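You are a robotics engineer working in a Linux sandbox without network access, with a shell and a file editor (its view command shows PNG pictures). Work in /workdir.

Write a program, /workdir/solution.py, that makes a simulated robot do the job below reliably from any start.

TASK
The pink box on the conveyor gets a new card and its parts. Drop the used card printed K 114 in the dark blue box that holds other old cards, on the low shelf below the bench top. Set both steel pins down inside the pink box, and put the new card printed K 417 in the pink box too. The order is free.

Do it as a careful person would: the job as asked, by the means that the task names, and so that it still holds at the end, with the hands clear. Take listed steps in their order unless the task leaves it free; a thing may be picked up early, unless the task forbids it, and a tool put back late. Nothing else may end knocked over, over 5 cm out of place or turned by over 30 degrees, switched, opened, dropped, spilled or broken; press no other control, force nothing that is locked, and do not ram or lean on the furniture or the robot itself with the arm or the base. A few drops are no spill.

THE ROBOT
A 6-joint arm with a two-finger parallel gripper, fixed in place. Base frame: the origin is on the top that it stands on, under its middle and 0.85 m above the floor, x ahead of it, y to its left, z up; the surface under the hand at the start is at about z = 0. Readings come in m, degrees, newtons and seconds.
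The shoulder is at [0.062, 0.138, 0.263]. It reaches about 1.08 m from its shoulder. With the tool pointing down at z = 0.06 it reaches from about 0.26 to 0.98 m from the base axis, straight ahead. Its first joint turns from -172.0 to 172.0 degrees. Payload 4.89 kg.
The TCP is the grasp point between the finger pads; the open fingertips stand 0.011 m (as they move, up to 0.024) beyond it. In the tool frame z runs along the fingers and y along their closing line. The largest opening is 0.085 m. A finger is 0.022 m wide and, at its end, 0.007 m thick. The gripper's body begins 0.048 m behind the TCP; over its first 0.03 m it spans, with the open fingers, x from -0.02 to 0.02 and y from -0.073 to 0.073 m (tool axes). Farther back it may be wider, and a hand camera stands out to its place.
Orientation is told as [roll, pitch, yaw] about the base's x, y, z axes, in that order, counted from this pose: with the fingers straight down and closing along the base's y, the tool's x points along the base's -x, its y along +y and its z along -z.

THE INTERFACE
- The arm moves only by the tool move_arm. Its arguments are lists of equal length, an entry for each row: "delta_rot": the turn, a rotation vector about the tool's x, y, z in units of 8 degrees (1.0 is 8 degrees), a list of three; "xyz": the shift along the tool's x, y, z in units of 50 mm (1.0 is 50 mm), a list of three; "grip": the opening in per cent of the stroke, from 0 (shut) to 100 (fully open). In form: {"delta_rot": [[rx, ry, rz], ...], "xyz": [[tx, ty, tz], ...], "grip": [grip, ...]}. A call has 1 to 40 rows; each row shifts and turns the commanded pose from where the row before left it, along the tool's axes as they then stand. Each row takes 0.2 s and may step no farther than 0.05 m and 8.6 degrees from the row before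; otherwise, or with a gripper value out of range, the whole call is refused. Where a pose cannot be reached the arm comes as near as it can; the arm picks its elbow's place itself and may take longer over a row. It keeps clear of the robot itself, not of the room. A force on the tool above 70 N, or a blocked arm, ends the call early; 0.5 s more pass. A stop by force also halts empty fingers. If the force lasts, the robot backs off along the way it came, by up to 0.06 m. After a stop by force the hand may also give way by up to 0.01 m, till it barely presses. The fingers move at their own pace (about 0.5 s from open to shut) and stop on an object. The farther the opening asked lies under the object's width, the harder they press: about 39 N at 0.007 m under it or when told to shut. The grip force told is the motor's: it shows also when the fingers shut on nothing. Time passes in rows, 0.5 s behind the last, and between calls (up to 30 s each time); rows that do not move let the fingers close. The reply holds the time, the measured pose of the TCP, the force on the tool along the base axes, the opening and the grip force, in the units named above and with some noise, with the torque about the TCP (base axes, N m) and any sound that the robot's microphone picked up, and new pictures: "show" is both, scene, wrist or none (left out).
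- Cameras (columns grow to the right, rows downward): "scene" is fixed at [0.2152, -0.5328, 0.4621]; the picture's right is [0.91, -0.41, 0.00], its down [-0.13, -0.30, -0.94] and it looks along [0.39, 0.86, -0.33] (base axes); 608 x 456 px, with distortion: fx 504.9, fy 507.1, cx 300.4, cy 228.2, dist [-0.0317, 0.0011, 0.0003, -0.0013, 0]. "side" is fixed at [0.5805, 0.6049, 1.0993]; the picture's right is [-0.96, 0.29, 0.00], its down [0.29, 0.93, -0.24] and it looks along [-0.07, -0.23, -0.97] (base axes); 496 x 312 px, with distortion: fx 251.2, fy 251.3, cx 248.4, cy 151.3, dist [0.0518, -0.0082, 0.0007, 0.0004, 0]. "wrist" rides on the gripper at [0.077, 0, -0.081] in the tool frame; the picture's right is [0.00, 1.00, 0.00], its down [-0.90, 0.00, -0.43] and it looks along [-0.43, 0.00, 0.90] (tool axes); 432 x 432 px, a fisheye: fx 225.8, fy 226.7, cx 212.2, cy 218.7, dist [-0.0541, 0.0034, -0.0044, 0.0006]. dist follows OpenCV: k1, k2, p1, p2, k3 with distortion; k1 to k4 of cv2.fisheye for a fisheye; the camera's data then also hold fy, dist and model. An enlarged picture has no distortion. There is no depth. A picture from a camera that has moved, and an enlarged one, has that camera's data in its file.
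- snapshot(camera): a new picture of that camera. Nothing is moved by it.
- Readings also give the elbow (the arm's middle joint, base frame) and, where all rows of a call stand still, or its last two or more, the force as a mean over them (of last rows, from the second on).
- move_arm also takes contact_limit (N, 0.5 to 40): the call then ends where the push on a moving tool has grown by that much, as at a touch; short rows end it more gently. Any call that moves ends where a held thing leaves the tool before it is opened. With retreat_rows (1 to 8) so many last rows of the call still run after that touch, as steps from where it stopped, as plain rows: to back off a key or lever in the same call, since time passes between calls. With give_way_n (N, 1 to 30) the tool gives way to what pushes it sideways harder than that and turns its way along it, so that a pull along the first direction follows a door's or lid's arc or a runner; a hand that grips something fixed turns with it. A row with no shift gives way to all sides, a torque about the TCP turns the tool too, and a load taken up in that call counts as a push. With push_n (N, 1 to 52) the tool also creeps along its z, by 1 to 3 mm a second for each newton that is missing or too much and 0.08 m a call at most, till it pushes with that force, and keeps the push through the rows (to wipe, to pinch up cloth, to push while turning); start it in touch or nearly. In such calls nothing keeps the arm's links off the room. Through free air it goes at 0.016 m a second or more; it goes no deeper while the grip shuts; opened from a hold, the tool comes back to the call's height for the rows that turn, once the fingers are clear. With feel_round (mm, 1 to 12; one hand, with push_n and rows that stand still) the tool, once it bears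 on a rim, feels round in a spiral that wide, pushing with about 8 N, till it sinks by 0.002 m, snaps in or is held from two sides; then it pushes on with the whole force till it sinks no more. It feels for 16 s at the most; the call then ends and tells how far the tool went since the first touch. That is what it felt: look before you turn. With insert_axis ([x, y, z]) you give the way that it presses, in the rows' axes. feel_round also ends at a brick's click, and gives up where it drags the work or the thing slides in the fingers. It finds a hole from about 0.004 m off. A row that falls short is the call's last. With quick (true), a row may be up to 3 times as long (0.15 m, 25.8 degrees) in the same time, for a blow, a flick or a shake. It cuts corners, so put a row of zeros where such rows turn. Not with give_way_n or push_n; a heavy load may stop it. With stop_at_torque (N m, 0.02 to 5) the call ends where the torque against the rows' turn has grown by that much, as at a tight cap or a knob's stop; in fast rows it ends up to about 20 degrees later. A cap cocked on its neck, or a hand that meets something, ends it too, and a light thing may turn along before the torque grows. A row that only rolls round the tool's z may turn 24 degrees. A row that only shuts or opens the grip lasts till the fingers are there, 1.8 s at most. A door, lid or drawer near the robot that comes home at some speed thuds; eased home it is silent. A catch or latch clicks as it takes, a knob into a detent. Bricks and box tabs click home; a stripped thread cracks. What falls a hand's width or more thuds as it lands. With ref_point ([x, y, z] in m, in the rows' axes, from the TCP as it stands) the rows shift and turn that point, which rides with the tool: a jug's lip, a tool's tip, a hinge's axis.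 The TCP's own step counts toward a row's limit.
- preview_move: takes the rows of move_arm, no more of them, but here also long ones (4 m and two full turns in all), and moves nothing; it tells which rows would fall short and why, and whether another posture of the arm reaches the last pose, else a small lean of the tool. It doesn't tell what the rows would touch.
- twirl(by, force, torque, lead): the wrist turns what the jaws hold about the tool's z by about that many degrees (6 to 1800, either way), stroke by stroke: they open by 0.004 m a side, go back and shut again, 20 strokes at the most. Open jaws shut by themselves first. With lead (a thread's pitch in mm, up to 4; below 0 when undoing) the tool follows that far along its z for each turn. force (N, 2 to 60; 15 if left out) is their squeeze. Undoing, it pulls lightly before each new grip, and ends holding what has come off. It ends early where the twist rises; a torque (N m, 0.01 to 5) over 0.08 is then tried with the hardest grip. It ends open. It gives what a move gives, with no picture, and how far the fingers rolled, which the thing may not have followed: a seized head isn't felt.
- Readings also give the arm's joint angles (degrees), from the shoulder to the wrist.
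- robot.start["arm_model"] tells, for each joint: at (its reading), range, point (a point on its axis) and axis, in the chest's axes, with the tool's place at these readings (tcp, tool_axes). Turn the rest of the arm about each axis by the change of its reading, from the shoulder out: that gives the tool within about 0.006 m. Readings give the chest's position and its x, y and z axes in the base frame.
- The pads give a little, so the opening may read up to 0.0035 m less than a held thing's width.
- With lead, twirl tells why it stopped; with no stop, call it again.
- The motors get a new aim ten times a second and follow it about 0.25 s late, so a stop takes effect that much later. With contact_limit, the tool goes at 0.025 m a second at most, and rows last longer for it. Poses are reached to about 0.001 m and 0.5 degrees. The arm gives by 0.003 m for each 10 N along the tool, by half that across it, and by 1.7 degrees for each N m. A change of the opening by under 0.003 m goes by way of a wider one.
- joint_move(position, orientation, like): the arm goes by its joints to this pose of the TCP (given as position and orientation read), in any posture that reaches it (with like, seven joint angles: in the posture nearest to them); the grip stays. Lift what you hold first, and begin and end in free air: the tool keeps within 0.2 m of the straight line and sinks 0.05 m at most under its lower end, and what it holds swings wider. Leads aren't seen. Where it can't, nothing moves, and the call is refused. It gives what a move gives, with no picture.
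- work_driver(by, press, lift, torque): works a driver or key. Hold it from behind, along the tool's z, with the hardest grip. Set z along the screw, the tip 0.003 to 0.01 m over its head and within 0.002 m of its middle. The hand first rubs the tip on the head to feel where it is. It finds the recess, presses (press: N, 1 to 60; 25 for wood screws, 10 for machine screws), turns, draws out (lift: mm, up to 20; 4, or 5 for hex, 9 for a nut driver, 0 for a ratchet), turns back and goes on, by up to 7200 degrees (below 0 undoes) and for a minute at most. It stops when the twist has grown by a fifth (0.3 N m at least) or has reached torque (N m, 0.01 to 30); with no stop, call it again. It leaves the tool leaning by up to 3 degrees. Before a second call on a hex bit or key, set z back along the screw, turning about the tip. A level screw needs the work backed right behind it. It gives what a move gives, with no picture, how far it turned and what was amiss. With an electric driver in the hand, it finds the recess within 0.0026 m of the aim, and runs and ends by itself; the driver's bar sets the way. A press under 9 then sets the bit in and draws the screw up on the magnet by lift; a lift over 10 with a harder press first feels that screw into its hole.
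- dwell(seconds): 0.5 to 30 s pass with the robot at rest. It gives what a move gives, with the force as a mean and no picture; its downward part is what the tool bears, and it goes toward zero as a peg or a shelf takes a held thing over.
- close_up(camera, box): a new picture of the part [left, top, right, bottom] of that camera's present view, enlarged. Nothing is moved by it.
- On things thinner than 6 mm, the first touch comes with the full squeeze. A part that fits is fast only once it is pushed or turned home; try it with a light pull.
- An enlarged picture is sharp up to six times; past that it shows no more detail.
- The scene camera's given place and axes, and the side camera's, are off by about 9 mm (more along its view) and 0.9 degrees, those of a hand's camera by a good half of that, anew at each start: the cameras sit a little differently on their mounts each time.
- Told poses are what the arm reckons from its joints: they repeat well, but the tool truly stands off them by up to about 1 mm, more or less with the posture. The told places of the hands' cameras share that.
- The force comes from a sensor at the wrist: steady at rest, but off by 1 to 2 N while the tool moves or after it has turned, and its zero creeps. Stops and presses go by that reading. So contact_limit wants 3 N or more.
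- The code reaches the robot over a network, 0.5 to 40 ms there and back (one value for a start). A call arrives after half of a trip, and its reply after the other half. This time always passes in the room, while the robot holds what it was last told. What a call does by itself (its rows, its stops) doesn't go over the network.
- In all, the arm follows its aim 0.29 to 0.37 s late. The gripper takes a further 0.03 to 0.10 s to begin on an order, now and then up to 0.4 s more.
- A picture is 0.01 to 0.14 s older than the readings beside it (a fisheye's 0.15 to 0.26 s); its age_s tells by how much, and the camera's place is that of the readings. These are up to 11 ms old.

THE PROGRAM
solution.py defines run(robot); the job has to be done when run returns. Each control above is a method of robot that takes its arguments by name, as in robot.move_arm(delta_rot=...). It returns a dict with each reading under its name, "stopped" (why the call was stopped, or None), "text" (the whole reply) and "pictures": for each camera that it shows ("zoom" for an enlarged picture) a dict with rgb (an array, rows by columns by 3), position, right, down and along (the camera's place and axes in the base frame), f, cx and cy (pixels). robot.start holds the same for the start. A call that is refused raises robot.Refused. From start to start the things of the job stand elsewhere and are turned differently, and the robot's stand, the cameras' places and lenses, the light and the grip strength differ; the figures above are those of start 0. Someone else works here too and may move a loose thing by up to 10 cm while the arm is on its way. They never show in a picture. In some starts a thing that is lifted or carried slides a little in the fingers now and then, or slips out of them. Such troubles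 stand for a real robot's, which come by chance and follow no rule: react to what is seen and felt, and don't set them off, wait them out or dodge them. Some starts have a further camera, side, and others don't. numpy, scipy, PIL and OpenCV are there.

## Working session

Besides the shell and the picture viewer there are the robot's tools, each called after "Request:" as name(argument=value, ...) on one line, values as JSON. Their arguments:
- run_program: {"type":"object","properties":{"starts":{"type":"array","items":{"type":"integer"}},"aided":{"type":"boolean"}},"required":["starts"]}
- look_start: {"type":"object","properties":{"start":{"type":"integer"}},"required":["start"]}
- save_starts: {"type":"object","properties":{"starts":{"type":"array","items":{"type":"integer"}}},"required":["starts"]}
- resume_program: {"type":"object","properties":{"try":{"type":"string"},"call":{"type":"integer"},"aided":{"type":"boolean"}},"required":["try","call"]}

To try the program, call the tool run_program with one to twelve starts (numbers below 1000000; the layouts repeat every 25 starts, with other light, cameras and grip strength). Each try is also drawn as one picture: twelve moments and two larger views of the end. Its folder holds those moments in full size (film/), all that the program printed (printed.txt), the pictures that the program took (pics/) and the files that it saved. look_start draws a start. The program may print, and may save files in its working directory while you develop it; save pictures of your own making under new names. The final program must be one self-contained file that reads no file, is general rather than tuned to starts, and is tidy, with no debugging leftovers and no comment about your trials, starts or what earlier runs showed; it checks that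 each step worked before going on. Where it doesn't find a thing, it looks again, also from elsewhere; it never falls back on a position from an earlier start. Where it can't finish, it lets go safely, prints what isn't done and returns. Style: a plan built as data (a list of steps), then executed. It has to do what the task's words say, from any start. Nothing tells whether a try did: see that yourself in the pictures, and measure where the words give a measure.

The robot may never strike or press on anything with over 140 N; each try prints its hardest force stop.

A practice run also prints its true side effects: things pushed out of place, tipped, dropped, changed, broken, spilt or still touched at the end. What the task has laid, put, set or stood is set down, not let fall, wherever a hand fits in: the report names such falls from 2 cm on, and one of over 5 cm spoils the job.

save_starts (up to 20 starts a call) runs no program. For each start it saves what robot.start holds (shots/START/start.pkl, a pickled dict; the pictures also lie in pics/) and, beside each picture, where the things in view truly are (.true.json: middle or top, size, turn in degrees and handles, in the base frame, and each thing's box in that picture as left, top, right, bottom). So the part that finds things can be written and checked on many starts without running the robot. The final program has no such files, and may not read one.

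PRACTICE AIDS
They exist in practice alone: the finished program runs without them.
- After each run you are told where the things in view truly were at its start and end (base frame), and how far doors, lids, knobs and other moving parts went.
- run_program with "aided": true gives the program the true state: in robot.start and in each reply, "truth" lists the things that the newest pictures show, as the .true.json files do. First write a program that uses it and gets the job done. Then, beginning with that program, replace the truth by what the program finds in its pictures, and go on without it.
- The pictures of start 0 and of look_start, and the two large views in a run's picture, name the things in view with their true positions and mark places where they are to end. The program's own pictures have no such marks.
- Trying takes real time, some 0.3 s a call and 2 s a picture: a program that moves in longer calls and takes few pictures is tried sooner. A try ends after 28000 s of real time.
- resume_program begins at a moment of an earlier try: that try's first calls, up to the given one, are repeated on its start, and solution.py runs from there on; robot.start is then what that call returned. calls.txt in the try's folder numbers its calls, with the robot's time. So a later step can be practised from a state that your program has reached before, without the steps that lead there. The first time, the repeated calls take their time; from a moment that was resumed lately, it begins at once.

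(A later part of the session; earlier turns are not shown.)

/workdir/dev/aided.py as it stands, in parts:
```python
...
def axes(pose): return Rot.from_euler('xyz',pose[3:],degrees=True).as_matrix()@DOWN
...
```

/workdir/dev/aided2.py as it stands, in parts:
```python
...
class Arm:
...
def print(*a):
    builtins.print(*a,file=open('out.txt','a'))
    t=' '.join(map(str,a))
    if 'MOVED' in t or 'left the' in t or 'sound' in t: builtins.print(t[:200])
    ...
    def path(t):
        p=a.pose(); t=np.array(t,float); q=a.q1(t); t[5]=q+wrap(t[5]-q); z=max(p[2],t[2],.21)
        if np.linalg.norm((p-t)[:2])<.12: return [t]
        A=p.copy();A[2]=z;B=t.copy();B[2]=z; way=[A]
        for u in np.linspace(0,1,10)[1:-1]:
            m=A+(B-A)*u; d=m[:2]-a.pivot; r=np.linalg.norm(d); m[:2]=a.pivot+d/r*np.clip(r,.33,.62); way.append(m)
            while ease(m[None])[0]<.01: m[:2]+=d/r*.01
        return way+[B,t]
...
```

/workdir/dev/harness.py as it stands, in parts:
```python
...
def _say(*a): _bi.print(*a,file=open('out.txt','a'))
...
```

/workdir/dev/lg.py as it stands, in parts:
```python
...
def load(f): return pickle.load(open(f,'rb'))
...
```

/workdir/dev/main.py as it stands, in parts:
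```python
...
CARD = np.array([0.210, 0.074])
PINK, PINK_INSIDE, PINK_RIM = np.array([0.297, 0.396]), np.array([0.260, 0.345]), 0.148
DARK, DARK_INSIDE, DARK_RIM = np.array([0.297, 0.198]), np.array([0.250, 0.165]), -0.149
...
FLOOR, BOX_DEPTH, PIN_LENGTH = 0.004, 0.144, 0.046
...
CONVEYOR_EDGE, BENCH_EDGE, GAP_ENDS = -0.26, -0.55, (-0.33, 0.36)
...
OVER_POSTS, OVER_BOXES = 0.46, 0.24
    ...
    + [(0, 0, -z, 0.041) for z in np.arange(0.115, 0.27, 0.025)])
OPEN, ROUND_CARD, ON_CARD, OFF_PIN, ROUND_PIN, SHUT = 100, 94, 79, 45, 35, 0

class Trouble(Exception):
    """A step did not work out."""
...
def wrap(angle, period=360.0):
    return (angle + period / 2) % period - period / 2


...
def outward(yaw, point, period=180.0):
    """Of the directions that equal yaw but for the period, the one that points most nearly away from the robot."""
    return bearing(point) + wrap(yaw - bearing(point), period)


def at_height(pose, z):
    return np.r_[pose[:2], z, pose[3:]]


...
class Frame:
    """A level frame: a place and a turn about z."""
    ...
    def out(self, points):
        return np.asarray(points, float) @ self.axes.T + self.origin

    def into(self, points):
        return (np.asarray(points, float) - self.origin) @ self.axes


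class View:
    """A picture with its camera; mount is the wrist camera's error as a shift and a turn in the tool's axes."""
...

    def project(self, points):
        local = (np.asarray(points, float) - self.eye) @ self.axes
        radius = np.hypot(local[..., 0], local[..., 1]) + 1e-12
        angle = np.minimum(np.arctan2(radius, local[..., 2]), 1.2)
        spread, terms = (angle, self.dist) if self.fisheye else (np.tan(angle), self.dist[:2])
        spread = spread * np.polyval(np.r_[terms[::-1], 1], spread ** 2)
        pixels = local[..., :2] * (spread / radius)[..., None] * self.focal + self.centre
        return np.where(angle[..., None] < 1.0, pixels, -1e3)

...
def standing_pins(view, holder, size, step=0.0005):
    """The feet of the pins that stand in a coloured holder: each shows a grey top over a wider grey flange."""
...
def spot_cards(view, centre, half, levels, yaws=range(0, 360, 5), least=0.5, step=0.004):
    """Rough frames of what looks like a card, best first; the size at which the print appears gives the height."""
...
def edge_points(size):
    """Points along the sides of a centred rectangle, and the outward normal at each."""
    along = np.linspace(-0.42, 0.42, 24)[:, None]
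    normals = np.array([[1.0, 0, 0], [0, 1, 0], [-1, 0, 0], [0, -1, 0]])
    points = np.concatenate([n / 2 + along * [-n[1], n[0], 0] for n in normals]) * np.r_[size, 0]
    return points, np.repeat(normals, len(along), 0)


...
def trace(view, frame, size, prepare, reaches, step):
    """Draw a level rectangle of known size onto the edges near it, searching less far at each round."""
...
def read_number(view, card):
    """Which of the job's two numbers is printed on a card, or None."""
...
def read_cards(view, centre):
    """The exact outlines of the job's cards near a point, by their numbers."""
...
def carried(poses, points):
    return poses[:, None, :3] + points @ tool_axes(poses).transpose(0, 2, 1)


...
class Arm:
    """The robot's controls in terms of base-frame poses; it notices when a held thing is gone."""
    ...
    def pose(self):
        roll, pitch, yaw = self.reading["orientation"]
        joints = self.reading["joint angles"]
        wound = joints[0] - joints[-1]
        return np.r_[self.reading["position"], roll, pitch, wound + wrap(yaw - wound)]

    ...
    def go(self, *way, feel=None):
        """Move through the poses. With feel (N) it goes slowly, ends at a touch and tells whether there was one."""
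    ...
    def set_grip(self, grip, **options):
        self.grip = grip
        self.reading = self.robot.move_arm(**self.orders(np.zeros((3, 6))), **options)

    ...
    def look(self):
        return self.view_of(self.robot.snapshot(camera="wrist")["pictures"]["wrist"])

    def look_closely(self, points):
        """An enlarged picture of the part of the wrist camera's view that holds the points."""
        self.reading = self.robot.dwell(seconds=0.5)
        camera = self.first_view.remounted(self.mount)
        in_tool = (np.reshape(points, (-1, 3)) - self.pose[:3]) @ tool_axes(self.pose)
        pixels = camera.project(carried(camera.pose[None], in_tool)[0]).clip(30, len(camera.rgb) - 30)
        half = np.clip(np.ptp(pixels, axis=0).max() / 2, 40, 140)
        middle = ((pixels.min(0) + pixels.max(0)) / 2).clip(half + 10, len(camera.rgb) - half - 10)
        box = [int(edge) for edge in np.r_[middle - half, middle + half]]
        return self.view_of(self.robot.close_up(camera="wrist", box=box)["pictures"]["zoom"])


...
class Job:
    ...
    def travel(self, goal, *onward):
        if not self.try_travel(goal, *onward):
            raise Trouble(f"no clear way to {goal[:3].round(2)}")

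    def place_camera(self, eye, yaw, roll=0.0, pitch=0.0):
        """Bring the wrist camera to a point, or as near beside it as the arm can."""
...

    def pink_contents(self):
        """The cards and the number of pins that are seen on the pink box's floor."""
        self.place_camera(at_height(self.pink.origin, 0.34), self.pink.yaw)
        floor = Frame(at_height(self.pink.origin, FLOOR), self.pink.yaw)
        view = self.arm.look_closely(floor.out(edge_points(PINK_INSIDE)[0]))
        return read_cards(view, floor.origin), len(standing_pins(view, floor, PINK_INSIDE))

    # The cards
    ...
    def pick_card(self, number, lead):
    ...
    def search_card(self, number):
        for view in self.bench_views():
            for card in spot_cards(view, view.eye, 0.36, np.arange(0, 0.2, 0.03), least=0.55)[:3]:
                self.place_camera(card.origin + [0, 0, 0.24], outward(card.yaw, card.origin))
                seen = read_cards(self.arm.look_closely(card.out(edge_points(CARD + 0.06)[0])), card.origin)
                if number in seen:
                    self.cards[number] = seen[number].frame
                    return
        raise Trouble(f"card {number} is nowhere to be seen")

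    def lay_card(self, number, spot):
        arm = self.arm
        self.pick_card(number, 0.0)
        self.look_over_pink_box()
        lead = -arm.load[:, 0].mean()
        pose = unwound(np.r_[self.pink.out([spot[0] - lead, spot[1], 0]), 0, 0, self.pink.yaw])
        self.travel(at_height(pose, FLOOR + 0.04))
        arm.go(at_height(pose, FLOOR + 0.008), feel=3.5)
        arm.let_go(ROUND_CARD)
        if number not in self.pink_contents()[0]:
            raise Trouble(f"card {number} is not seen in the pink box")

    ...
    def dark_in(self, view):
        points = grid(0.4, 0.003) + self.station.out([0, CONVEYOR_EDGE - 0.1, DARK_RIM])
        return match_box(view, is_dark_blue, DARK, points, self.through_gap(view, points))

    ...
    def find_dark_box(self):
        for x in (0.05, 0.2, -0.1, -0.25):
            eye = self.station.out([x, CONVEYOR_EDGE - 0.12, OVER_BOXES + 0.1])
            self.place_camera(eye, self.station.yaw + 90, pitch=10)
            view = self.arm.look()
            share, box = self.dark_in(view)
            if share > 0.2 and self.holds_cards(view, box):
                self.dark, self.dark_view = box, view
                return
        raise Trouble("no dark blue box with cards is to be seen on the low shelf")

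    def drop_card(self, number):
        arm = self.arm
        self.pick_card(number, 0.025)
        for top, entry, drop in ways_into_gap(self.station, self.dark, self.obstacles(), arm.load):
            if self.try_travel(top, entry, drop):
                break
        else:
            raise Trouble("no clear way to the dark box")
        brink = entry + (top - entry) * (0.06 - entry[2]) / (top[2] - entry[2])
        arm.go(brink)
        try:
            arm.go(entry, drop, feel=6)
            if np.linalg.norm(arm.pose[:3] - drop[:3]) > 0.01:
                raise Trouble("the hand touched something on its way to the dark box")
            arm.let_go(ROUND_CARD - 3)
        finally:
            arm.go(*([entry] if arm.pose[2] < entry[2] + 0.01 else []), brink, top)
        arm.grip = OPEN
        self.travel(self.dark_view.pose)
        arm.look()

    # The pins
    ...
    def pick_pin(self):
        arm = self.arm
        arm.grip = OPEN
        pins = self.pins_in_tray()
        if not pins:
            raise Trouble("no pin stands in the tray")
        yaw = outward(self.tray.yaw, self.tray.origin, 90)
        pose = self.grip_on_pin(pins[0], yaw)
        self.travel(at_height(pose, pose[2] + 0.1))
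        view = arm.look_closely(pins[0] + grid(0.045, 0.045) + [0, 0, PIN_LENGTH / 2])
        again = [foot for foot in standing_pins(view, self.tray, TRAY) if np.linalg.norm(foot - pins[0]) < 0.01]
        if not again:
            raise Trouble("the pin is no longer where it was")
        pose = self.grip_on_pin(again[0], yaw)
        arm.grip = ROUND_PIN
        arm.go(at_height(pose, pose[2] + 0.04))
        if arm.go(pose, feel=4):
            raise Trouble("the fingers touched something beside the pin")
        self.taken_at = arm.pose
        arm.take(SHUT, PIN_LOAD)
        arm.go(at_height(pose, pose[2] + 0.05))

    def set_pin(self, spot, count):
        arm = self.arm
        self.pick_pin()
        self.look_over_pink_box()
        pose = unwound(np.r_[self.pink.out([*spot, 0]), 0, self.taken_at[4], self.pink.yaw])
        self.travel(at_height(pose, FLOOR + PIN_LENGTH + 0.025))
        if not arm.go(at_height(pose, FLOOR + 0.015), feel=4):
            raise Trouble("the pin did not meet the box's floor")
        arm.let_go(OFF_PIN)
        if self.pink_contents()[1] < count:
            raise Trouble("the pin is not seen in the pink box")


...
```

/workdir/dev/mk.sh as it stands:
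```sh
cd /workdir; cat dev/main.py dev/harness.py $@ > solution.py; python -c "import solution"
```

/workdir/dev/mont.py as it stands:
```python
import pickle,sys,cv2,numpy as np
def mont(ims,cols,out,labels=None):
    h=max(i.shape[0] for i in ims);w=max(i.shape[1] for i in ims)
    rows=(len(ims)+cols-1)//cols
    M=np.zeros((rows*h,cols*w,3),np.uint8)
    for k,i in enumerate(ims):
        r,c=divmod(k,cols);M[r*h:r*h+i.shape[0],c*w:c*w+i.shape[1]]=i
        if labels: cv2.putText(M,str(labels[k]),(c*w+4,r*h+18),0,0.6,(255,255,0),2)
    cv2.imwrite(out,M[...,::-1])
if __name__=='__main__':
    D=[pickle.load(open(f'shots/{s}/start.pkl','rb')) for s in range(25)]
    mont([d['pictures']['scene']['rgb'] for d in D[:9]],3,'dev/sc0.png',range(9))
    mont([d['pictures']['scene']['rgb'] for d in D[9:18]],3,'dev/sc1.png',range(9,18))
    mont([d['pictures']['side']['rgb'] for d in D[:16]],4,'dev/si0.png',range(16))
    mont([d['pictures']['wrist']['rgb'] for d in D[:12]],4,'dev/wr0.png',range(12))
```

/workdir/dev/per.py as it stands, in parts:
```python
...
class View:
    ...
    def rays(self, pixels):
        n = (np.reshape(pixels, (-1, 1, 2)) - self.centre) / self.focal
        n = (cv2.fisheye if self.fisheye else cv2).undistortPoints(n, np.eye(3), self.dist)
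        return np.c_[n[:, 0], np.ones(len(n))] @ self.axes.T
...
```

```bash
cd /workdir && cat dev/harness.py; ls runs | tail -30; ls runs/013_start133; cat runs/013_start133/out.txt; cat dev/geo.py dev/pm.py
```

```text
# ================= dev harness
import pickle as _pk, time as _tm, traceback as _tb, builtins as _bi
_LOG=[]; _OUT=[]; _T={}; _J=[]
def _say(*a): _bi.print(*a,file=open('out.txt','a'))
class _Proxy:
    def __init__(s,r): s._r=r; s.start=r.start; s.Refused=r.Refused; s.n=0; s.t=0; s.note(r.start)
    def note(s,r):
        new={}
        for t in r.get('truth',[]) or []:
            if 'size' in t: new.setdefault(t['name'],[]).append(t)
        _T.update(new); s.t=r.get('t',s.t)
    def __getattr__(s,k):
        def f(**kw):
            s.n+=1; r=getattr(s._r,k)(**kw); s.note(r)
            if k=='preview_move' and 'every' not in r['text']: _say('  preview',s.n,r['text'][:140])
            if r.get('stopped') or 'sound' in r['text']: _say('  stop',s.n,s.t,str(r.get('stopped'))[:70],r.get('position'),r.get('force'),r.get('grip_width'),r.get('grip_force'),r.get('sound'))
            if 'left the tool' in str(r.get('stopped')): print('slip',s.n,r['position'],r['grip_width'],r['grip_force'])
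            return r
        return f
_vo=Arm.view_of
def _view_of(self,p):
    v=_vo(self,p); import sys
    _LOG.append((sys._getframe(2).f_code.co_name,p,v.pose,v.opening,self.mount.copy(),dict(_T),self.robot.n)); return v
Arm.view_of=_view_of
def _err(p,*names):
    c=[t for n in names for t in _T.get(n,[])]
    if not c: return np.round(p,3)
    t=min(c,key=lambda t:np.linalg.norm(np.array(t['centre'])[:2]-p[:2])); A=_J[0].station.axes if _J[0].station else np.eye(3)
    return ((p-t['centre'])@A*1e3).round(1).tolist(),t['yaw']
def _spy(name,fmt):
    g=globals()[name]
    def f(*a,**k):
        t=_tm.time(); r=g(*a,**k); _say(' ',_J[0].robot.n,name,fmt(r,a),'%.1fs'%(_tm.time()-t)); return r
    globals()[name]=f
_spy('match_box',lambda r,a:(a[1].__name__,round(float(r[0]),2),round(r[1].yaw),_err(r[1].origin,{'is_pink':'plastic box','is_red':'parts tray','is_dark_blue':'small plastic box'}[a[1].__name__])))
_spy('read_cards',lambda r,a:[(k,int(o.good.sum()),round(o.frame.yaw,1),_err(o.frame.origin,'used card','box card')) for k,o in r.items()])
_spy('fit_mount',lambda r,a:((r[0][:3]*1e3).round(1),np.degrees(r[0][3:]).round(2),round(r[1]*1e3,2)))
_spy('spot_posts',lambda r,a:[(p[1].round(3).tolist(),p[2].round(3).tolist()) for p in r]+[_err(a[1].origin,'plastic box'),round(a[1].yaw,2)])
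_spy('standing_pins',lambda r,a:[_err(p,'steel pin') for p in r])
_spy('drop_poses',lambda r,a:[(round(float(drop_cost(p[None],a[1],a[3])[0]),4),a[0].into(p[:3]).round(3).tolist(),p[3:].round().tolist()) for p in r[:2]])
_co=carry_out
def carry_out(job,step):
    _J[:]=[job]; _say('STEP',step.name,job.robot.n,job.robot.t); return _co(job,step)
_run=run
def run(robot):
    try: _run(_Proxy(robot))
    finally: _pk.dump(_LOG,open('log.pkl','wb'))
004_start0
005_start0
006_start0
007_start0
008_start6
008_start8
009_start0
010_start106
010_start107
010_start109
011_start100
011_start101
011_start104
011_start107
011_start108
011_start111
011_start112
011_start114
011_start117
011_start121
011_start123
011_start124
012_start100
012_start101
012_start104
012_start108
012_start114
012_start121
013_start132
013_start133
calls.txt
film
film.png
log.pkl
out.txt
pics
printed.txt
solution.py
STEP find the pink box 0 0.0
  3 match_box ('is_pink', 0.7, 136, ([-9.1, 0.2, 74.0], -45.0)) 1.0s
STEP find and read the cards 3 4.5
  6 spot_posts [([0.67, -0.345, 0.0], [0.785, -0.29, 0.39]), ([0.89, -0.395, 0.0], [1.0, -0.36, 0.39]), ([-5.7, -5.3, -74.0], -45.0), -44.59] 0.1s
  10 read_cards [('K 114', 96, 314.9, ([5.1, -10.5, 6.1], -45.0)), ('K 417', 96, 315.0, ([5.4, -11.9, 6.1], -45.0))] 1.8s
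  14 read_cards [('K 114', 96, 315.1, ([-6.4, -8.9, 2.7], -45.0)), ('K 417', 90, 315.0, ([-5.7, -10.1, 2.3], -45.0))] 1.8s
  18 read_cards [('K 417', 96, 314.8, ([-5.8, -5.4, 7.6], -45.0)), ('K 114', 96, 314.7, ([-6.9, -3.7, 7.6], -45.0))] 1.7s
  22 read_cards [('K 114', 96, 314.9, ([-8.2, 5.0, 5.8], -45.0)), ('K 417', 96, 315.0, ([-7.7, 3.7, 6.5], -45.0))] 1.4s
  22 fit_mount (array([-8.6,  6. ,  5.9]), array([-0.18,  0.1 ,  0.02]), np.float64(0.33)) 0.5s
  22 spot_posts [([0.665, -0.345, 0.0], [0.805, -0.31, 0.39]), ([0.885, -0.395, 0.0], [1.0, -0.36, 0.39]), ([3.3, 0.3, -74.0], -45.0), -44.55] 0.1s
STEP find the dark blue box 22 38.7
  25 match_box ('is_dark_blue', 0.33, 138, ([4.7, -6.2, 74.0], 47.0)) 1.1s
STEP drop the used card in the dark blue box 25 46.8
  29 read_cards [('K 114', 96, 314.9, ([1.6, -0.5, -1.3], -45.0))] 1.5s
  33 drop_poses [(0.0114, [0.053, -0.317, -0.1], [28.0, -1.0, -40.0]), (0.0114, [0.053, -0.318, -0.101], [28.0, 0.0, -41.0])] 2.1s
STEP lay the new card in the pink box 42 90.9
  46 read_cards [('K 417', 96, 315.0, ([2.4, -1.3, -1.2], -45.0))] 1.1s
  53 match_box ('is_pink', 0.44, 136, ([0.1, -1.0, 74.0], -45.0)) 1.2s
  stop 56 117.6 stopped in row 3: the force on the tool changed by as much as was aske [0.6886, 0.4018, 0.0202] [-0.2, -0.1, 0.7] 0.0694 3.1 None
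  61 read_cards [] 1.5s
  61 standing_pins [] 0.6s
STEP find the tray of pins 61 123.4
  61 match_box ('is_red', 0.83, 134, ([-11.2, -0.4, 17.0], -45.0)) 1.2s
STEP set the first pin in the pink box 61 123.4
  64 match_box ('is_red', 0.84, 134, ([-4.1, -2.9, 17.0], -45.0)) 0.8s
  66 standing_pins [([1.8, -1.2, -23.0], 2.0), ([-0.3, -1.0, -23.0], 7.0)] 0.2s
  70 standing_pins [([1.8, -1.2, -23.0], 2.0), ([-1.4, -1.5, -23.0], 7.0)] 0.2s
  77 match_box ('is_pink', 0.69, 136, ([-0.2, -0.1, 74.0], -45.0)) 1.4s
  stop 80 160.7 stopped in row 2: the force on the tool changed by as much as was aske [0.6532, 0.3169, 0.0452] [1.0, 0.0, 0.2] 0.0197 22.7 None
  85 read_cards [] 1.5s
  85 standing_pins [([1.7, -0.8, -23.0], 2.0)] 0.6s
STEP set the second pin in the pink box 85 166.1
  88 match_box ('is_red', 0.86, 134, ([-3.2, -3.0, 17.0], -45.0)) 0.8s
  90 standing_pins [([0.0, -1.1, -23.0], 7.0)] 0.2s
  94 standing_pins [([1.5, -1.7, -23.0], 7.0)] 0.2s
  stop 96 183.2 stopped in row 2: the force on the tool changed by as much as was aske [0.8132, -0.5318, 0.0529] [-0.2, -0.3, 0.5] 0.0296 0.7 None
import numpy as np, cv2, pickle, json, glob
from scipy.spatial.transform import Rotation as Rot
class V:
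    def __init__(s,p):
        s.rgb=p['rgb']; s.o=np.array(p['position'],float)
        s.R=Rot.from_matrix(np.column_stack([p['right'],p['down'],p['along']])).as_matrix()
        s.f=np.array([p['f'],p.get('fy',p['f'])]); s.c=np.array([p['cx'],p['cy']]); s.model=p.get('model'); s.d=p.get('dist')
    def proj(s,P):
        q=(np.asarray(P,float)-s.o)@s.R
        x,y,z=q[...,0],q[...,1],q[...,2]
        if s.model=='fisheye':
            r=np.hypot(x,y)+1e-12; t=np.arctan2(r,z); k=s.d
            td=t*(1+k[0]*t**2+k[1]*t**4+k[2]*t**6+k[3]*t**8); uv=np.stack([x,y],-1)*(td/r)[...,None]; bad=t>1.2
        else:
            zz=np.maximum(z,1e-6); a,b=x/zz,y/zz; r2=a*a+b*b; bad=(z<1e-3)|(r2>9)
            if s.model:
                k1,k2,p1,p2,k3=s.d; g=1+k1*r2+k2*r2**2+k3*r2**3; bad|=r2>2.2
                a,b=a*g+2*p1*a*b+p2*(r2+2*a*a),b*g+p1*(r2+2*b*b)+2*p2*a*b
            uv=np.stack([a,b],-1)
        return np.where(bad[...,None],-1e3,uv*s.f+s.c)
    def ray(s,uv):
        uv=np.array(uv,float).reshape(-1,1,2); K=np.array([[s.f[0],0,s.c[0]],[0,s.f[1],s.c[1]],[0,0,1]])
        if s.model=='fisheye': n=cv2.fisheye.undistortPoints(uv,K,np.array(s.d))
        else: n=cv2.undistortPoints(uv,K,np.array(s.d) if s.model else None)
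        n=np.c_[n.reshape(-1,2),np.ones(len(n))]@s.R.T
        return n/np.linalg.norm(n,axis=1,keepdims=True)
    def hit(s,uv,z,ax=2):
        d=s.ray(uv); return s.o+d*((z-s.o[ax])/d[:,ax])[:,None]
    def ortho(s,x0,x1,y0,y1,z,res=0.001,grid=0.05):
        X,Y=np.meshgrid(np.arange(x0,x1,res),np.arange(y1,y0,-res))
        uv=s.proj(np.stack([X,Y,np.full_like(X,z)],-1)).astype(np.float32)
        im=cv2.remap(s.rgb,uv[...,0],uv[...,1],cv2.INTER_LINEAR)
        if grid:
            for x in np.arange(np.ceil(x0/grid)*grid,x1,grid):
                c=int(round((x-x0)/res)); im[::4,min(c,im.shape[1]-1)]=(0,255,0); cv2.putText(im,'%.2f'%x,(c,10),0,0.35,(255,0,0))
            for y in np.arange(np.ceil(y0/grid)*grid,y1,grid):
                r=int(round((y1-y)/res)); im[min(r,im.shape[0]-1),::4]=(0,255,0); cv2.putText(im,'%.2f'%y,(0,r),0,0.35,(255,0,0))
        return im
def truth(s):
    th={}
    for f in glob.glob(f'/workdir/shots/{s}/pics/*.true.json'):
        for t in json.load(open(f))['things']: th[(t['name'],tuple(t['centre']))]=t
    o={}
    for k in sorted(th): o.setdefault(k[0],[]).append(th[k])
    return o
import sys,glob,cv2,os
sys.path.insert(0,'dev')
from mont import mont
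# usage: pm.py out cols size files...
out,cols,size=sys.argv[1],int(sys.argv[2]),int(sys.argv[3])
fs=sys.argv[4:]
ims=[]
for f in fs:
    i=cv2.imread(f)[...,::-1]; k=size/max(i.shape[:2]); ims.append(cv2.resize(i,None,fx=k,fy=k,interpolation=cv2.INTER_AREA if k<1 else cv2.INTER_CUBIC))
mont(ims,cols,out,[os.path.basename(f)[:-4] if 'film.png' not in f else f.split('/')[1] for f in fs])
```

```bash
cd /workdir && cat runs/013_start132/out.txt; cat runs/013_start133/printed.txt; cat > dev/l2.py <<'E'
import sys,pickle,numpy as np,cv2
sys.path.insert(0,'/workdir/dev')
from main import *
from mont import mont
def L(run): return pickle.load(open(f'/workdir/runs/{run}/log.pkl','rb'))
def VW(e): return View(e[1],e[2],e[3],e[4])
def show(log,idx,out,cols=4,size=400):
    ims=[];lab=[]
    for i in idx:
        im=log[i][1]['rgb'];k=size/max(im.shape[:2]);ims.append(cv2.resize(im,None,fx=k,fy=k,interpolation=cv2.INTER_AREA));lab.append(f'{i} {log[i][0]} {log[i][6]}')
    mont(ims,cols,out,lab)
if __name__=='__main__':
    log=L(sys.argv[1]); idx=[int(a) for a in sys.argv[4:]] or range(len(log))
    show(log,idx,'/tmp/a.png',int(sys.argv[2]),int(sys.argv[3]))
    print([(i,e[0],e[6],e[1]['rgb'].shape[0]) for i,e in enumerate(log)])
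E
python dev/l2.py 013_start133 5 300
```

```text
STEP find the pink box 0 0.0
  3 match_box ('is_pink', 0.82, 134, ([-5.4, 4.7, 74.0], -45.0)) 1.0s
STEP find and read the cards 3 3.7
  6 spot_posts [([0.675, -0.335, 0.0], [0.815, -0.295, 0.39]), ([0.91, -0.39, 0.0], [1.0, -0.35, 0.39]), ([-7.3, -3.2, -74.0], -45.0), -45.4] 0.1s
  10 read_cards [('K 417', 96, 314.5, ([-0.1, -6.8, 4.9], -45.0)), ('K 114', 96, 314.5, ([-0.7, -6.2, 5.6], -45.0))] 1.8s
  14 read_cards [('K 114', 96, 314.7, ([-4.5, -2.4, 4.5], -45.0)), ('K 417', 93, 314.5, ([-4.1, -2.9, 4.5], -45.0))] 1.4s
  18 read_cards [('K 114', 96, 314.2, ([-5.3, 1.7, 5.6], -45.0)), ('K 417', 96, 314.3, ([-4.5, 1.0, 5.5], -45.0))] 1.5s
  22 read_cards [('K 114', 96, 314.5, ([-2.1, 5.7, 5.2], -45.0)), ('K 417', 96, 314.6, ([-1.4, 5.2, 5.6], -45.0))] 1.7s
  22 fit_mount (array([-6.5,  0.5,  4.5]), array([-0.04,  0.06,  0.01]), np.float64(0.31)) 0.6s
  22 spot_posts [([0.675, -0.34, 0.0], [0.82, -0.295, 0.39]), ([0.905, -0.39, 0.0], [1.0, -0.355, 0.39]), ([-2.0, -0.3, -74.0], -45.0), -45.38] 0.1s
STEP find the dark blue box 22 37.0
  25 match_box ('is_dark_blue', 0.46, 36, ([2.0, -1.8, 74.0], -54.0)) 0.8s
STEP drop the used card in the dark blue box 25 45.3
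  29 read_cards [('K 114', 96, 314.5, ([2.0, -0.6, 0.1], -45.0))] 1.9s
  33 drop_poses [(0.0101, [0.06, -0.327, -0.115], [-9.0, 1.0, 53.0]), (0.0102, [0.062, -0.327, -0.114], [-9.0, 1.0, 53.0])] 1.8s
STEP lay the new card in the pink box 42 99.7
  46 read_cards [('K 417', 96, 314.5, ([1.7, -0.4, -0.3], -45.0))] 1.3s
  53 match_box ('is_pink', 0.42, 134, ([-1.7, 0.3, 74.0], -45.0)) 1.2s
  stop 56 125.9 stopped in row 3: the force on the tool changed by as much as was aske [0.3664, 0.6519, 0.0208] [0.3, -0.1, 1.3] 0.0691 3.7 None
  61 read_cards [('K 417', 96, 314.4, ([1.4, 0.1, 0.3], -45.0))] 1.7s
  61 standing_pins [] 0.6s
STEP find the tray of pins 61 131.5
  61 match_box ('is_red', 0.75, 134, ([-7.9, -0.3, 17.0], -45.0)) 1.2s
STEP set the first pin in the pink box 61 131.5
  64 match_box ('is_red', 0.85, 134, ([1.0, 0.6, 17.0], -45.0)) 0.9s
  66 standing_pins [([1.4, -0.2, -23.0], 7.0), ([0.9, -0.0, -23.0], 2.0)] 0.2s
  70 standing_pins [([3.4, -0.0, -23.0], 2.0), ([2.4, -0.2, -23.0], 7.0)] 0.2s
  stop 72 150.1 stopped in row 2: the force on the tool changed by as much as was aske [0.4002, -0.3369, 0.0511] [-0.2, -0.2, -0.2] 0.0301 0.0 None
STEP set the second pin in the pink box 73 158.6
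  76 match_box ('is_red', 0.84, 134, ([2.7, -0.5, 17.0], -45.0)) 0.8s
  78 standing_pins [([1.1, -0.3, -23.0], 7.0), ([0.5, 0.4, -23.0], 1.0)] 0.2s
  82 standing_pins [([2.5, -0.2, -23.0], 1.0), ([2.1, -0.3, -23.0], 7.0)] 0.2s
  stop 84 169.6 stopped in row 2: the force on the tool changed by as much as was aske [0.3992, -0.3381, 0.0502] [-0.5, -0.1, -0.1] 0.0294 0.1 None
lay the new card in the pink box: card K 417 is not seen in the pink box
set the second pin in the pink box: the fingers touched something beside the pin
Not done: lay the new card in the pink box; set the second pin in the pink box
[(0, '__init__', 0, 432), (1, 'find_pink_box', 3, 432), (2, 'bench_views', 6, 432), (3, 'calibrate_on_cards', 10, 432), (4, 'calibrate_on_cards', 14, 432), (5, 'calibrate_on_cards', 18, 432), (6, 'calibrate_on_cards', 22, 432), (7, 'find_dark_box', 25, 432), (8, 'pick_card', 29, 432), (9, 'drop_card', 42, 432), (10, 'pick_card', 46, 432), (11, 'look_over_pink_box', 53, 432), (12, 'pink_contents', 61, 432), (13, 'pins_in_tray', 64, 432), (14, 'pins_in_tray', 66, 432), (15, 'pick_pin', 70, 432), (16, 'look_over_pink_box', 77, 432), (17, 'pink_contents', 85, 432), (18, 'pins_in_tray', 88, 432), (19, 'pins_in_tray', 90, 432), (20, 'pick_pin', 94, 432)]
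```

View /tmp/a.png

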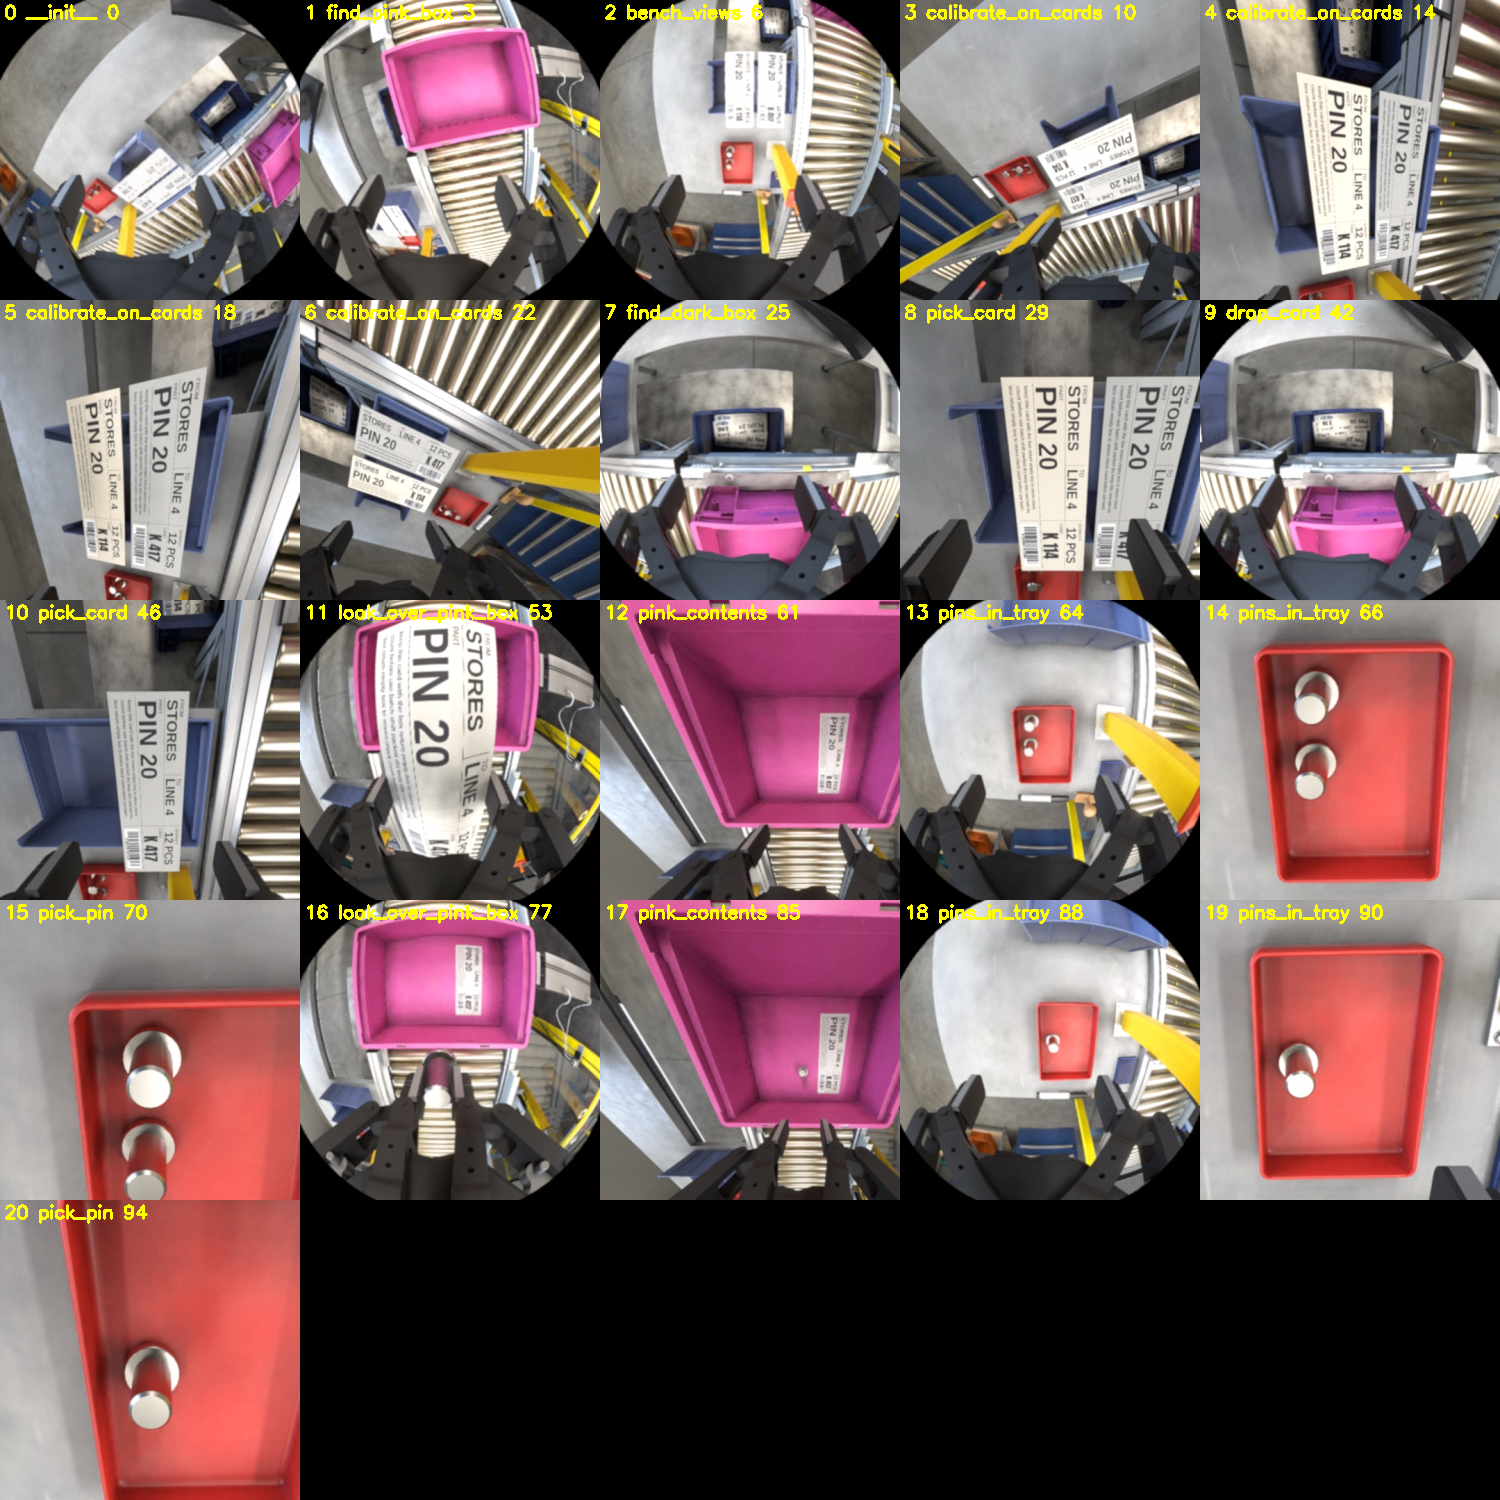

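```bash
cd /workdir && grep close_up runs/013_start133/calls.txt | head -20; cat > /tmp/t.py <<'E'
import sys; sys.path.insert(0,'dev')
from l2 import *
log=L('013_start133')
for i,e in enumerate(log):
    p=e[1]; print(i,e[0],round(p['f']),round(p['cx']),round(p['cy']),np.round(p['along'],2),np.round(p['position'],3))
v=VW(log[12]); t=log[12][5]['box card'][0]; print(t)
c=np.array(log[12][5]['plastic box'][0]['centre']); c[2]=0.004
r=spot_cards(v,c,0.22,c[2]+np.array([-0.025,0,0.025]),least=0.3); print([(x.origin,x.yaw) for x in r])
for rough in r[:1]:
    closer = spot_cards(v, rough.origin, 0.14, rough.origin[2] + np.linspace(-0.02, 0.02, 9),rough.yaw + np.array([-2, 0, 2]), least=0.6); print([(x.origin,x.yaw) for x in closer])
    o=trace(v,closer[0],CARD,without_print,(0.006,0.003,0.0015),0.0005); print(o.frame.origin,o.good.mean(),read_number(v,o.frame))
E
python /tmp/t.py
```

```text
10 19.1 s close_up
14 26.0 s close_up
18 31.9 s close_up
22 38.7 s close_up
29 53.3 s close_up
46 96.2 s close_up
61 123.4 s close_up
66 134.0 s close_up
70 137.5 s close_up
85 166.1 s close_up
90 175.4 s close_up
94 179.2 s close_up
0 __init__ 226 212 219 [ 0.43 -0.   -0.9 ] [ 0.368 -0.294  0.512]
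1 find_pink_box 226 212 219 [ 0.23 -0.37 -0.9 ] [0.585 0.33  0.543]
2 bench_views 226 212 219 [ 0.31 -0.3  -0.9 ] [ 0.638 -0.278  0.541]
3 calibrate_on_cards 136 291 291 [ 0.39  0.18 -0.9 ] [ 0.632 -0.28   0.361]
4 calibrate_on_cards 244 238 372 [ 0.57 -0.03 -0.82] [ 0.575 -0.337  0.342]
5 calibrate_on_cards 243 192 373 [ 0.03 -0.57 -0.82] [ 0.73  -0.181  0.341]
6 calibrate_on_cards 138 136 295 [-0.18 -0.39 -0.9 ] [ 0.674 -0.238  0.361]
7 find_dark_box 226 212 219 [ 0.19  0.19 -0.96] [0.408 0.045 0.342]
8 pick_card 319 232 268 [ 0.3  -0.31 -0.9 ] [ 0.574 -0.22   0.327]
9 drop_card 226 212 219 [ 0.19  0.19 -0.96] [0.409 0.045 0.341]
10 pick_card 269 228 308 [ 0.31 -0.3  -0.9 ] [ 0.648 -0.18   0.328]
11 look_over_pink_box 226 212 219 [ 0.3  -0.31 -0.9 ] [0.637 0.352 0.449]
12 pink_contents 141 302 302 [ 0.31 -0.3  -0.9 ] [0.639 0.35  0.341]
13 pins_in_tray 226 212 219 [ 0.3 -0.3 -0.9] [ 0.738 -0.413  0.324]
14 pins_in_tray 677 238 267 [ 0.3 -0.3 -0.9] [ 0.738 -0.413  0.324]
15 pick_pin 643 236 317 [ 0.3  -0.31 -0.9 ] [ 0.727 -0.438  0.227]
16 look_over_pink_box 226 212 219 [ 0.31 -0.3  -0.9 ] [0.64  0.35  0.454]
17 pink_contents 141 302 302 [ 0.31 -0.3  -0.9 ] [0.638 0.35  0.341]
18 pins_in_tray 226 212 219 [ 0.3  -0.31 -0.9 ] [ 0.708 -0.45   0.327]
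19 pins_in_tray 653 118 281 [ 0.3  -0.31 -0.9 ] [ 0.708 -0.45   0.327]
20 pick_pin 549 233 410 [ 0.45 -0.47 -0.76] [ 0.746 -0.463  0.205]
{'name': 'box card', 'centre': [0.687, 0.403, 0.004], 'size': [0.21, 0.074, 0.0], 'yaw': -45.0, 'tilt': 0, 'foot_top_z': [0.004, 0.004]}
[(array([0.688, 0.402, 0.004]), 315.0), (array([0.78 , 0.242, 0.004]), 225.0), (array([0.488, 0.21 , 0.029]), 135.0), (array([0.632, 0.334, 0.004]), 135.0), (array([0.572, 0.258, 0.029]), 315.0), (array([0.784, 0.498, 0.029]), 315.0), (array([0.528, 0.482, 0.029]), 45.0)]
[(array([0.688, 0.402, 0.004]), 315.0)]
[0.68771313 0.40144356 0.00465373] 1.0 None
```

```bash
cd /workdir && python - <<'E'
s=open('dev/main.py').read()
def rep(a,b,n=1):
    global s
    assert s.count(a)==n,(s.count(a),a)
    s=s.replace(a,b)
rep("    def project(self, points):\n","    def project(self, points, widest=1.0):\n")
rep("angle[..., None] < 1.0, pixels","angle[..., None] < widest, pixels")
rep('''        pixels = camera.project(carried(camera.pose[None], in_tool)[0]).clip(30, len(camera.rgb) - 30)
        half = np.clip(np.ptp(pixels, axis=0).max() / 2, 40, 140)
        middle = ((pixels.min(0) + pixels.max(0)) / 2).clip(half + 10, len(camera.rgb) - half - 10)
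        box = [int(edge) for edge in np.r_[middle - half, middle + half]]
''','''        rays = (carried(camera.pose[None], in_tool)[0] - camera.eye) @ camera.axes
        x, y, _ = (rays / np.maximum(rays[:, 2:], 0.01)).clip(-1.4, 1.4).T
        corners = np.array([(a, b, 1) for a in (x.min(), x.max()) for b in (y.min(), y.max())])
        pixels = camera.project(camera.eye + corners @ camera.axes.T, widest=np.pi)
        box = [int(edge) for edge in np.sort(pixels, axis=0)[1:3].ravel().clip(0, len(camera.rgb) - 1)]
''')
rep("OPEN, ROUND_CARD, ON_CARD, OFF_PIN, ROUND_PIN, SHUT = 100, 94, 79, 45, 35, 0","OPEN, ROUND_CARD, ON_CARD, ROUND_PIN, NEAR_PIN, SHUT = 100, 94, 79, 45, 28, 0")
rep('''        arm.go(at_height(pose, pose[2] + 0.04))
        if arm.go(pose, feel=4):
            raise Trouble("the fingers touched something beside the pin")
''','''        arm.go(at_height(pose, pose[2] + 0.04))
        if arm.go(at_height(pose, pose[2] + 0.015), feel=4):
            raise Trouble("the fingers did not get round the pin")
        arm.set_grip(NEAR_PIN)
        arm.go(pose, feel=4)
''')
s=s.replace("OFF_PIN","ROUND_PIN")
rep('''    def pink_contents(self):
        """The cards and the number of pins that are seen on the pink box's floor."""
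        self.place_camera(at_height(self.pink.origin, 0.34), self.pink.yaw)
        floor = Frame(at_height(self.pink.origin, FLOOR), self.pink.yaw)
        view = self.arm.look_closely(floor.out(edge_points(PINK_INSIDE)[0]))
        return read_cards(view, floor.origin), len(standing_pins(view, floor, PINK_INSIDE))
''','''    def look_down_on(self, frame, size, height):
        """An enlarged picture of a level rectangle from above it."""
        yaw = outward(frame.yaw, frame.origin) if abs(wrap(frame.yaw - self.arm.pose[5])) > 20 else frame.yaw
        self.place_camera(Frame(frame.origin, yaw).out([-0.04, 0, height]), yaw)
        return self.arm.look_closely(frame.out(edge_points(size)[0]))
''')
rep('''        if number not in self.pink_contents()[0]:
''','''        place = Frame(self.pink.out([*spot, -BOX_DEPTH]), self.pink.yaw)
        if number not in read_cards(self.look_down_on(place, CARD + 0.06, 0.3), place.origin):
''')
rep('''        if self.pink_contents()[1] < count:
''','''        floor = Frame(at_height(self.pink.origin, FLOOR), self.pink.yaw)
        if len(standing_pins(self.look_down_on(floor, PINK_INSIDE - 0.08, 0.32), floor, PINK_INSIDE)) < count:
''')
rep('''                self.place_camera(card.origin + [0, 0, 0.24], outward(card.yaw, card.origin))
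                seen = read_cards(self.arm.look_closely(card.out(edge_points(CARD + 0.06)[0])), card.origin)
''','''                seen = read_cards(self.look_down_on(card, CARD + 0.08, 0.24), card.origin)
''')
rep('''                self.dark, self.dark_view = box, view
''','''                self.dark, self.dark_view = box, self.arm.look_closely(box.out(edge_points(DARK + 0.2)[0]))
''')
rep('''        self.travel(self.dark_view.pose)
        arm.look()
''','''        self.travel(self.dark_view.pose)
        arm.look_closely(self.dark.out(edge_points(DARK + 0.2)[0]))
''')
rep('''        self.pick_card(number, 0.025)
''','''        self.pick_card(number, 0.025)
        x = self.station.into(self.dark.origin)[0]
        self.place_camera(self.station.out([x + 0.05, BENCH_EDGE + 0.04, OVER_BOXES + 0.1]), self.station.yaw, roll=-20)
        self.dark_in(arm.look())
''')
open('dev/main.py','w').write(s)
h=open('dev/harness.py').read()
h=h.replace("_co=carry_out","""_tt=Arm.go
def _go(self,*way,**k):
    if len(way)>20 and len(self.load): _say('  route',self.robot.n,self.robot.t,_J[0].station.into(np.array(way)[:-1:4,:3])[:,:2].round(2).tolist())
    return _tt(self,*way,**k)
Arm.go=_go
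_tk=Arm.take
def _take(self,*a,**k):
    _tk(self,*a,**k); _say('  take',self.robot.n,self.robot.t,self.pose.round(4).tolist(),self.reading['grip_width'],self.reading['grip_force'])
Arm.take=_take
_co=carry_out""")
open('dev/harness.py','w').write(h)
E
sh dev/mk.sh
```

```text
(no output)
```

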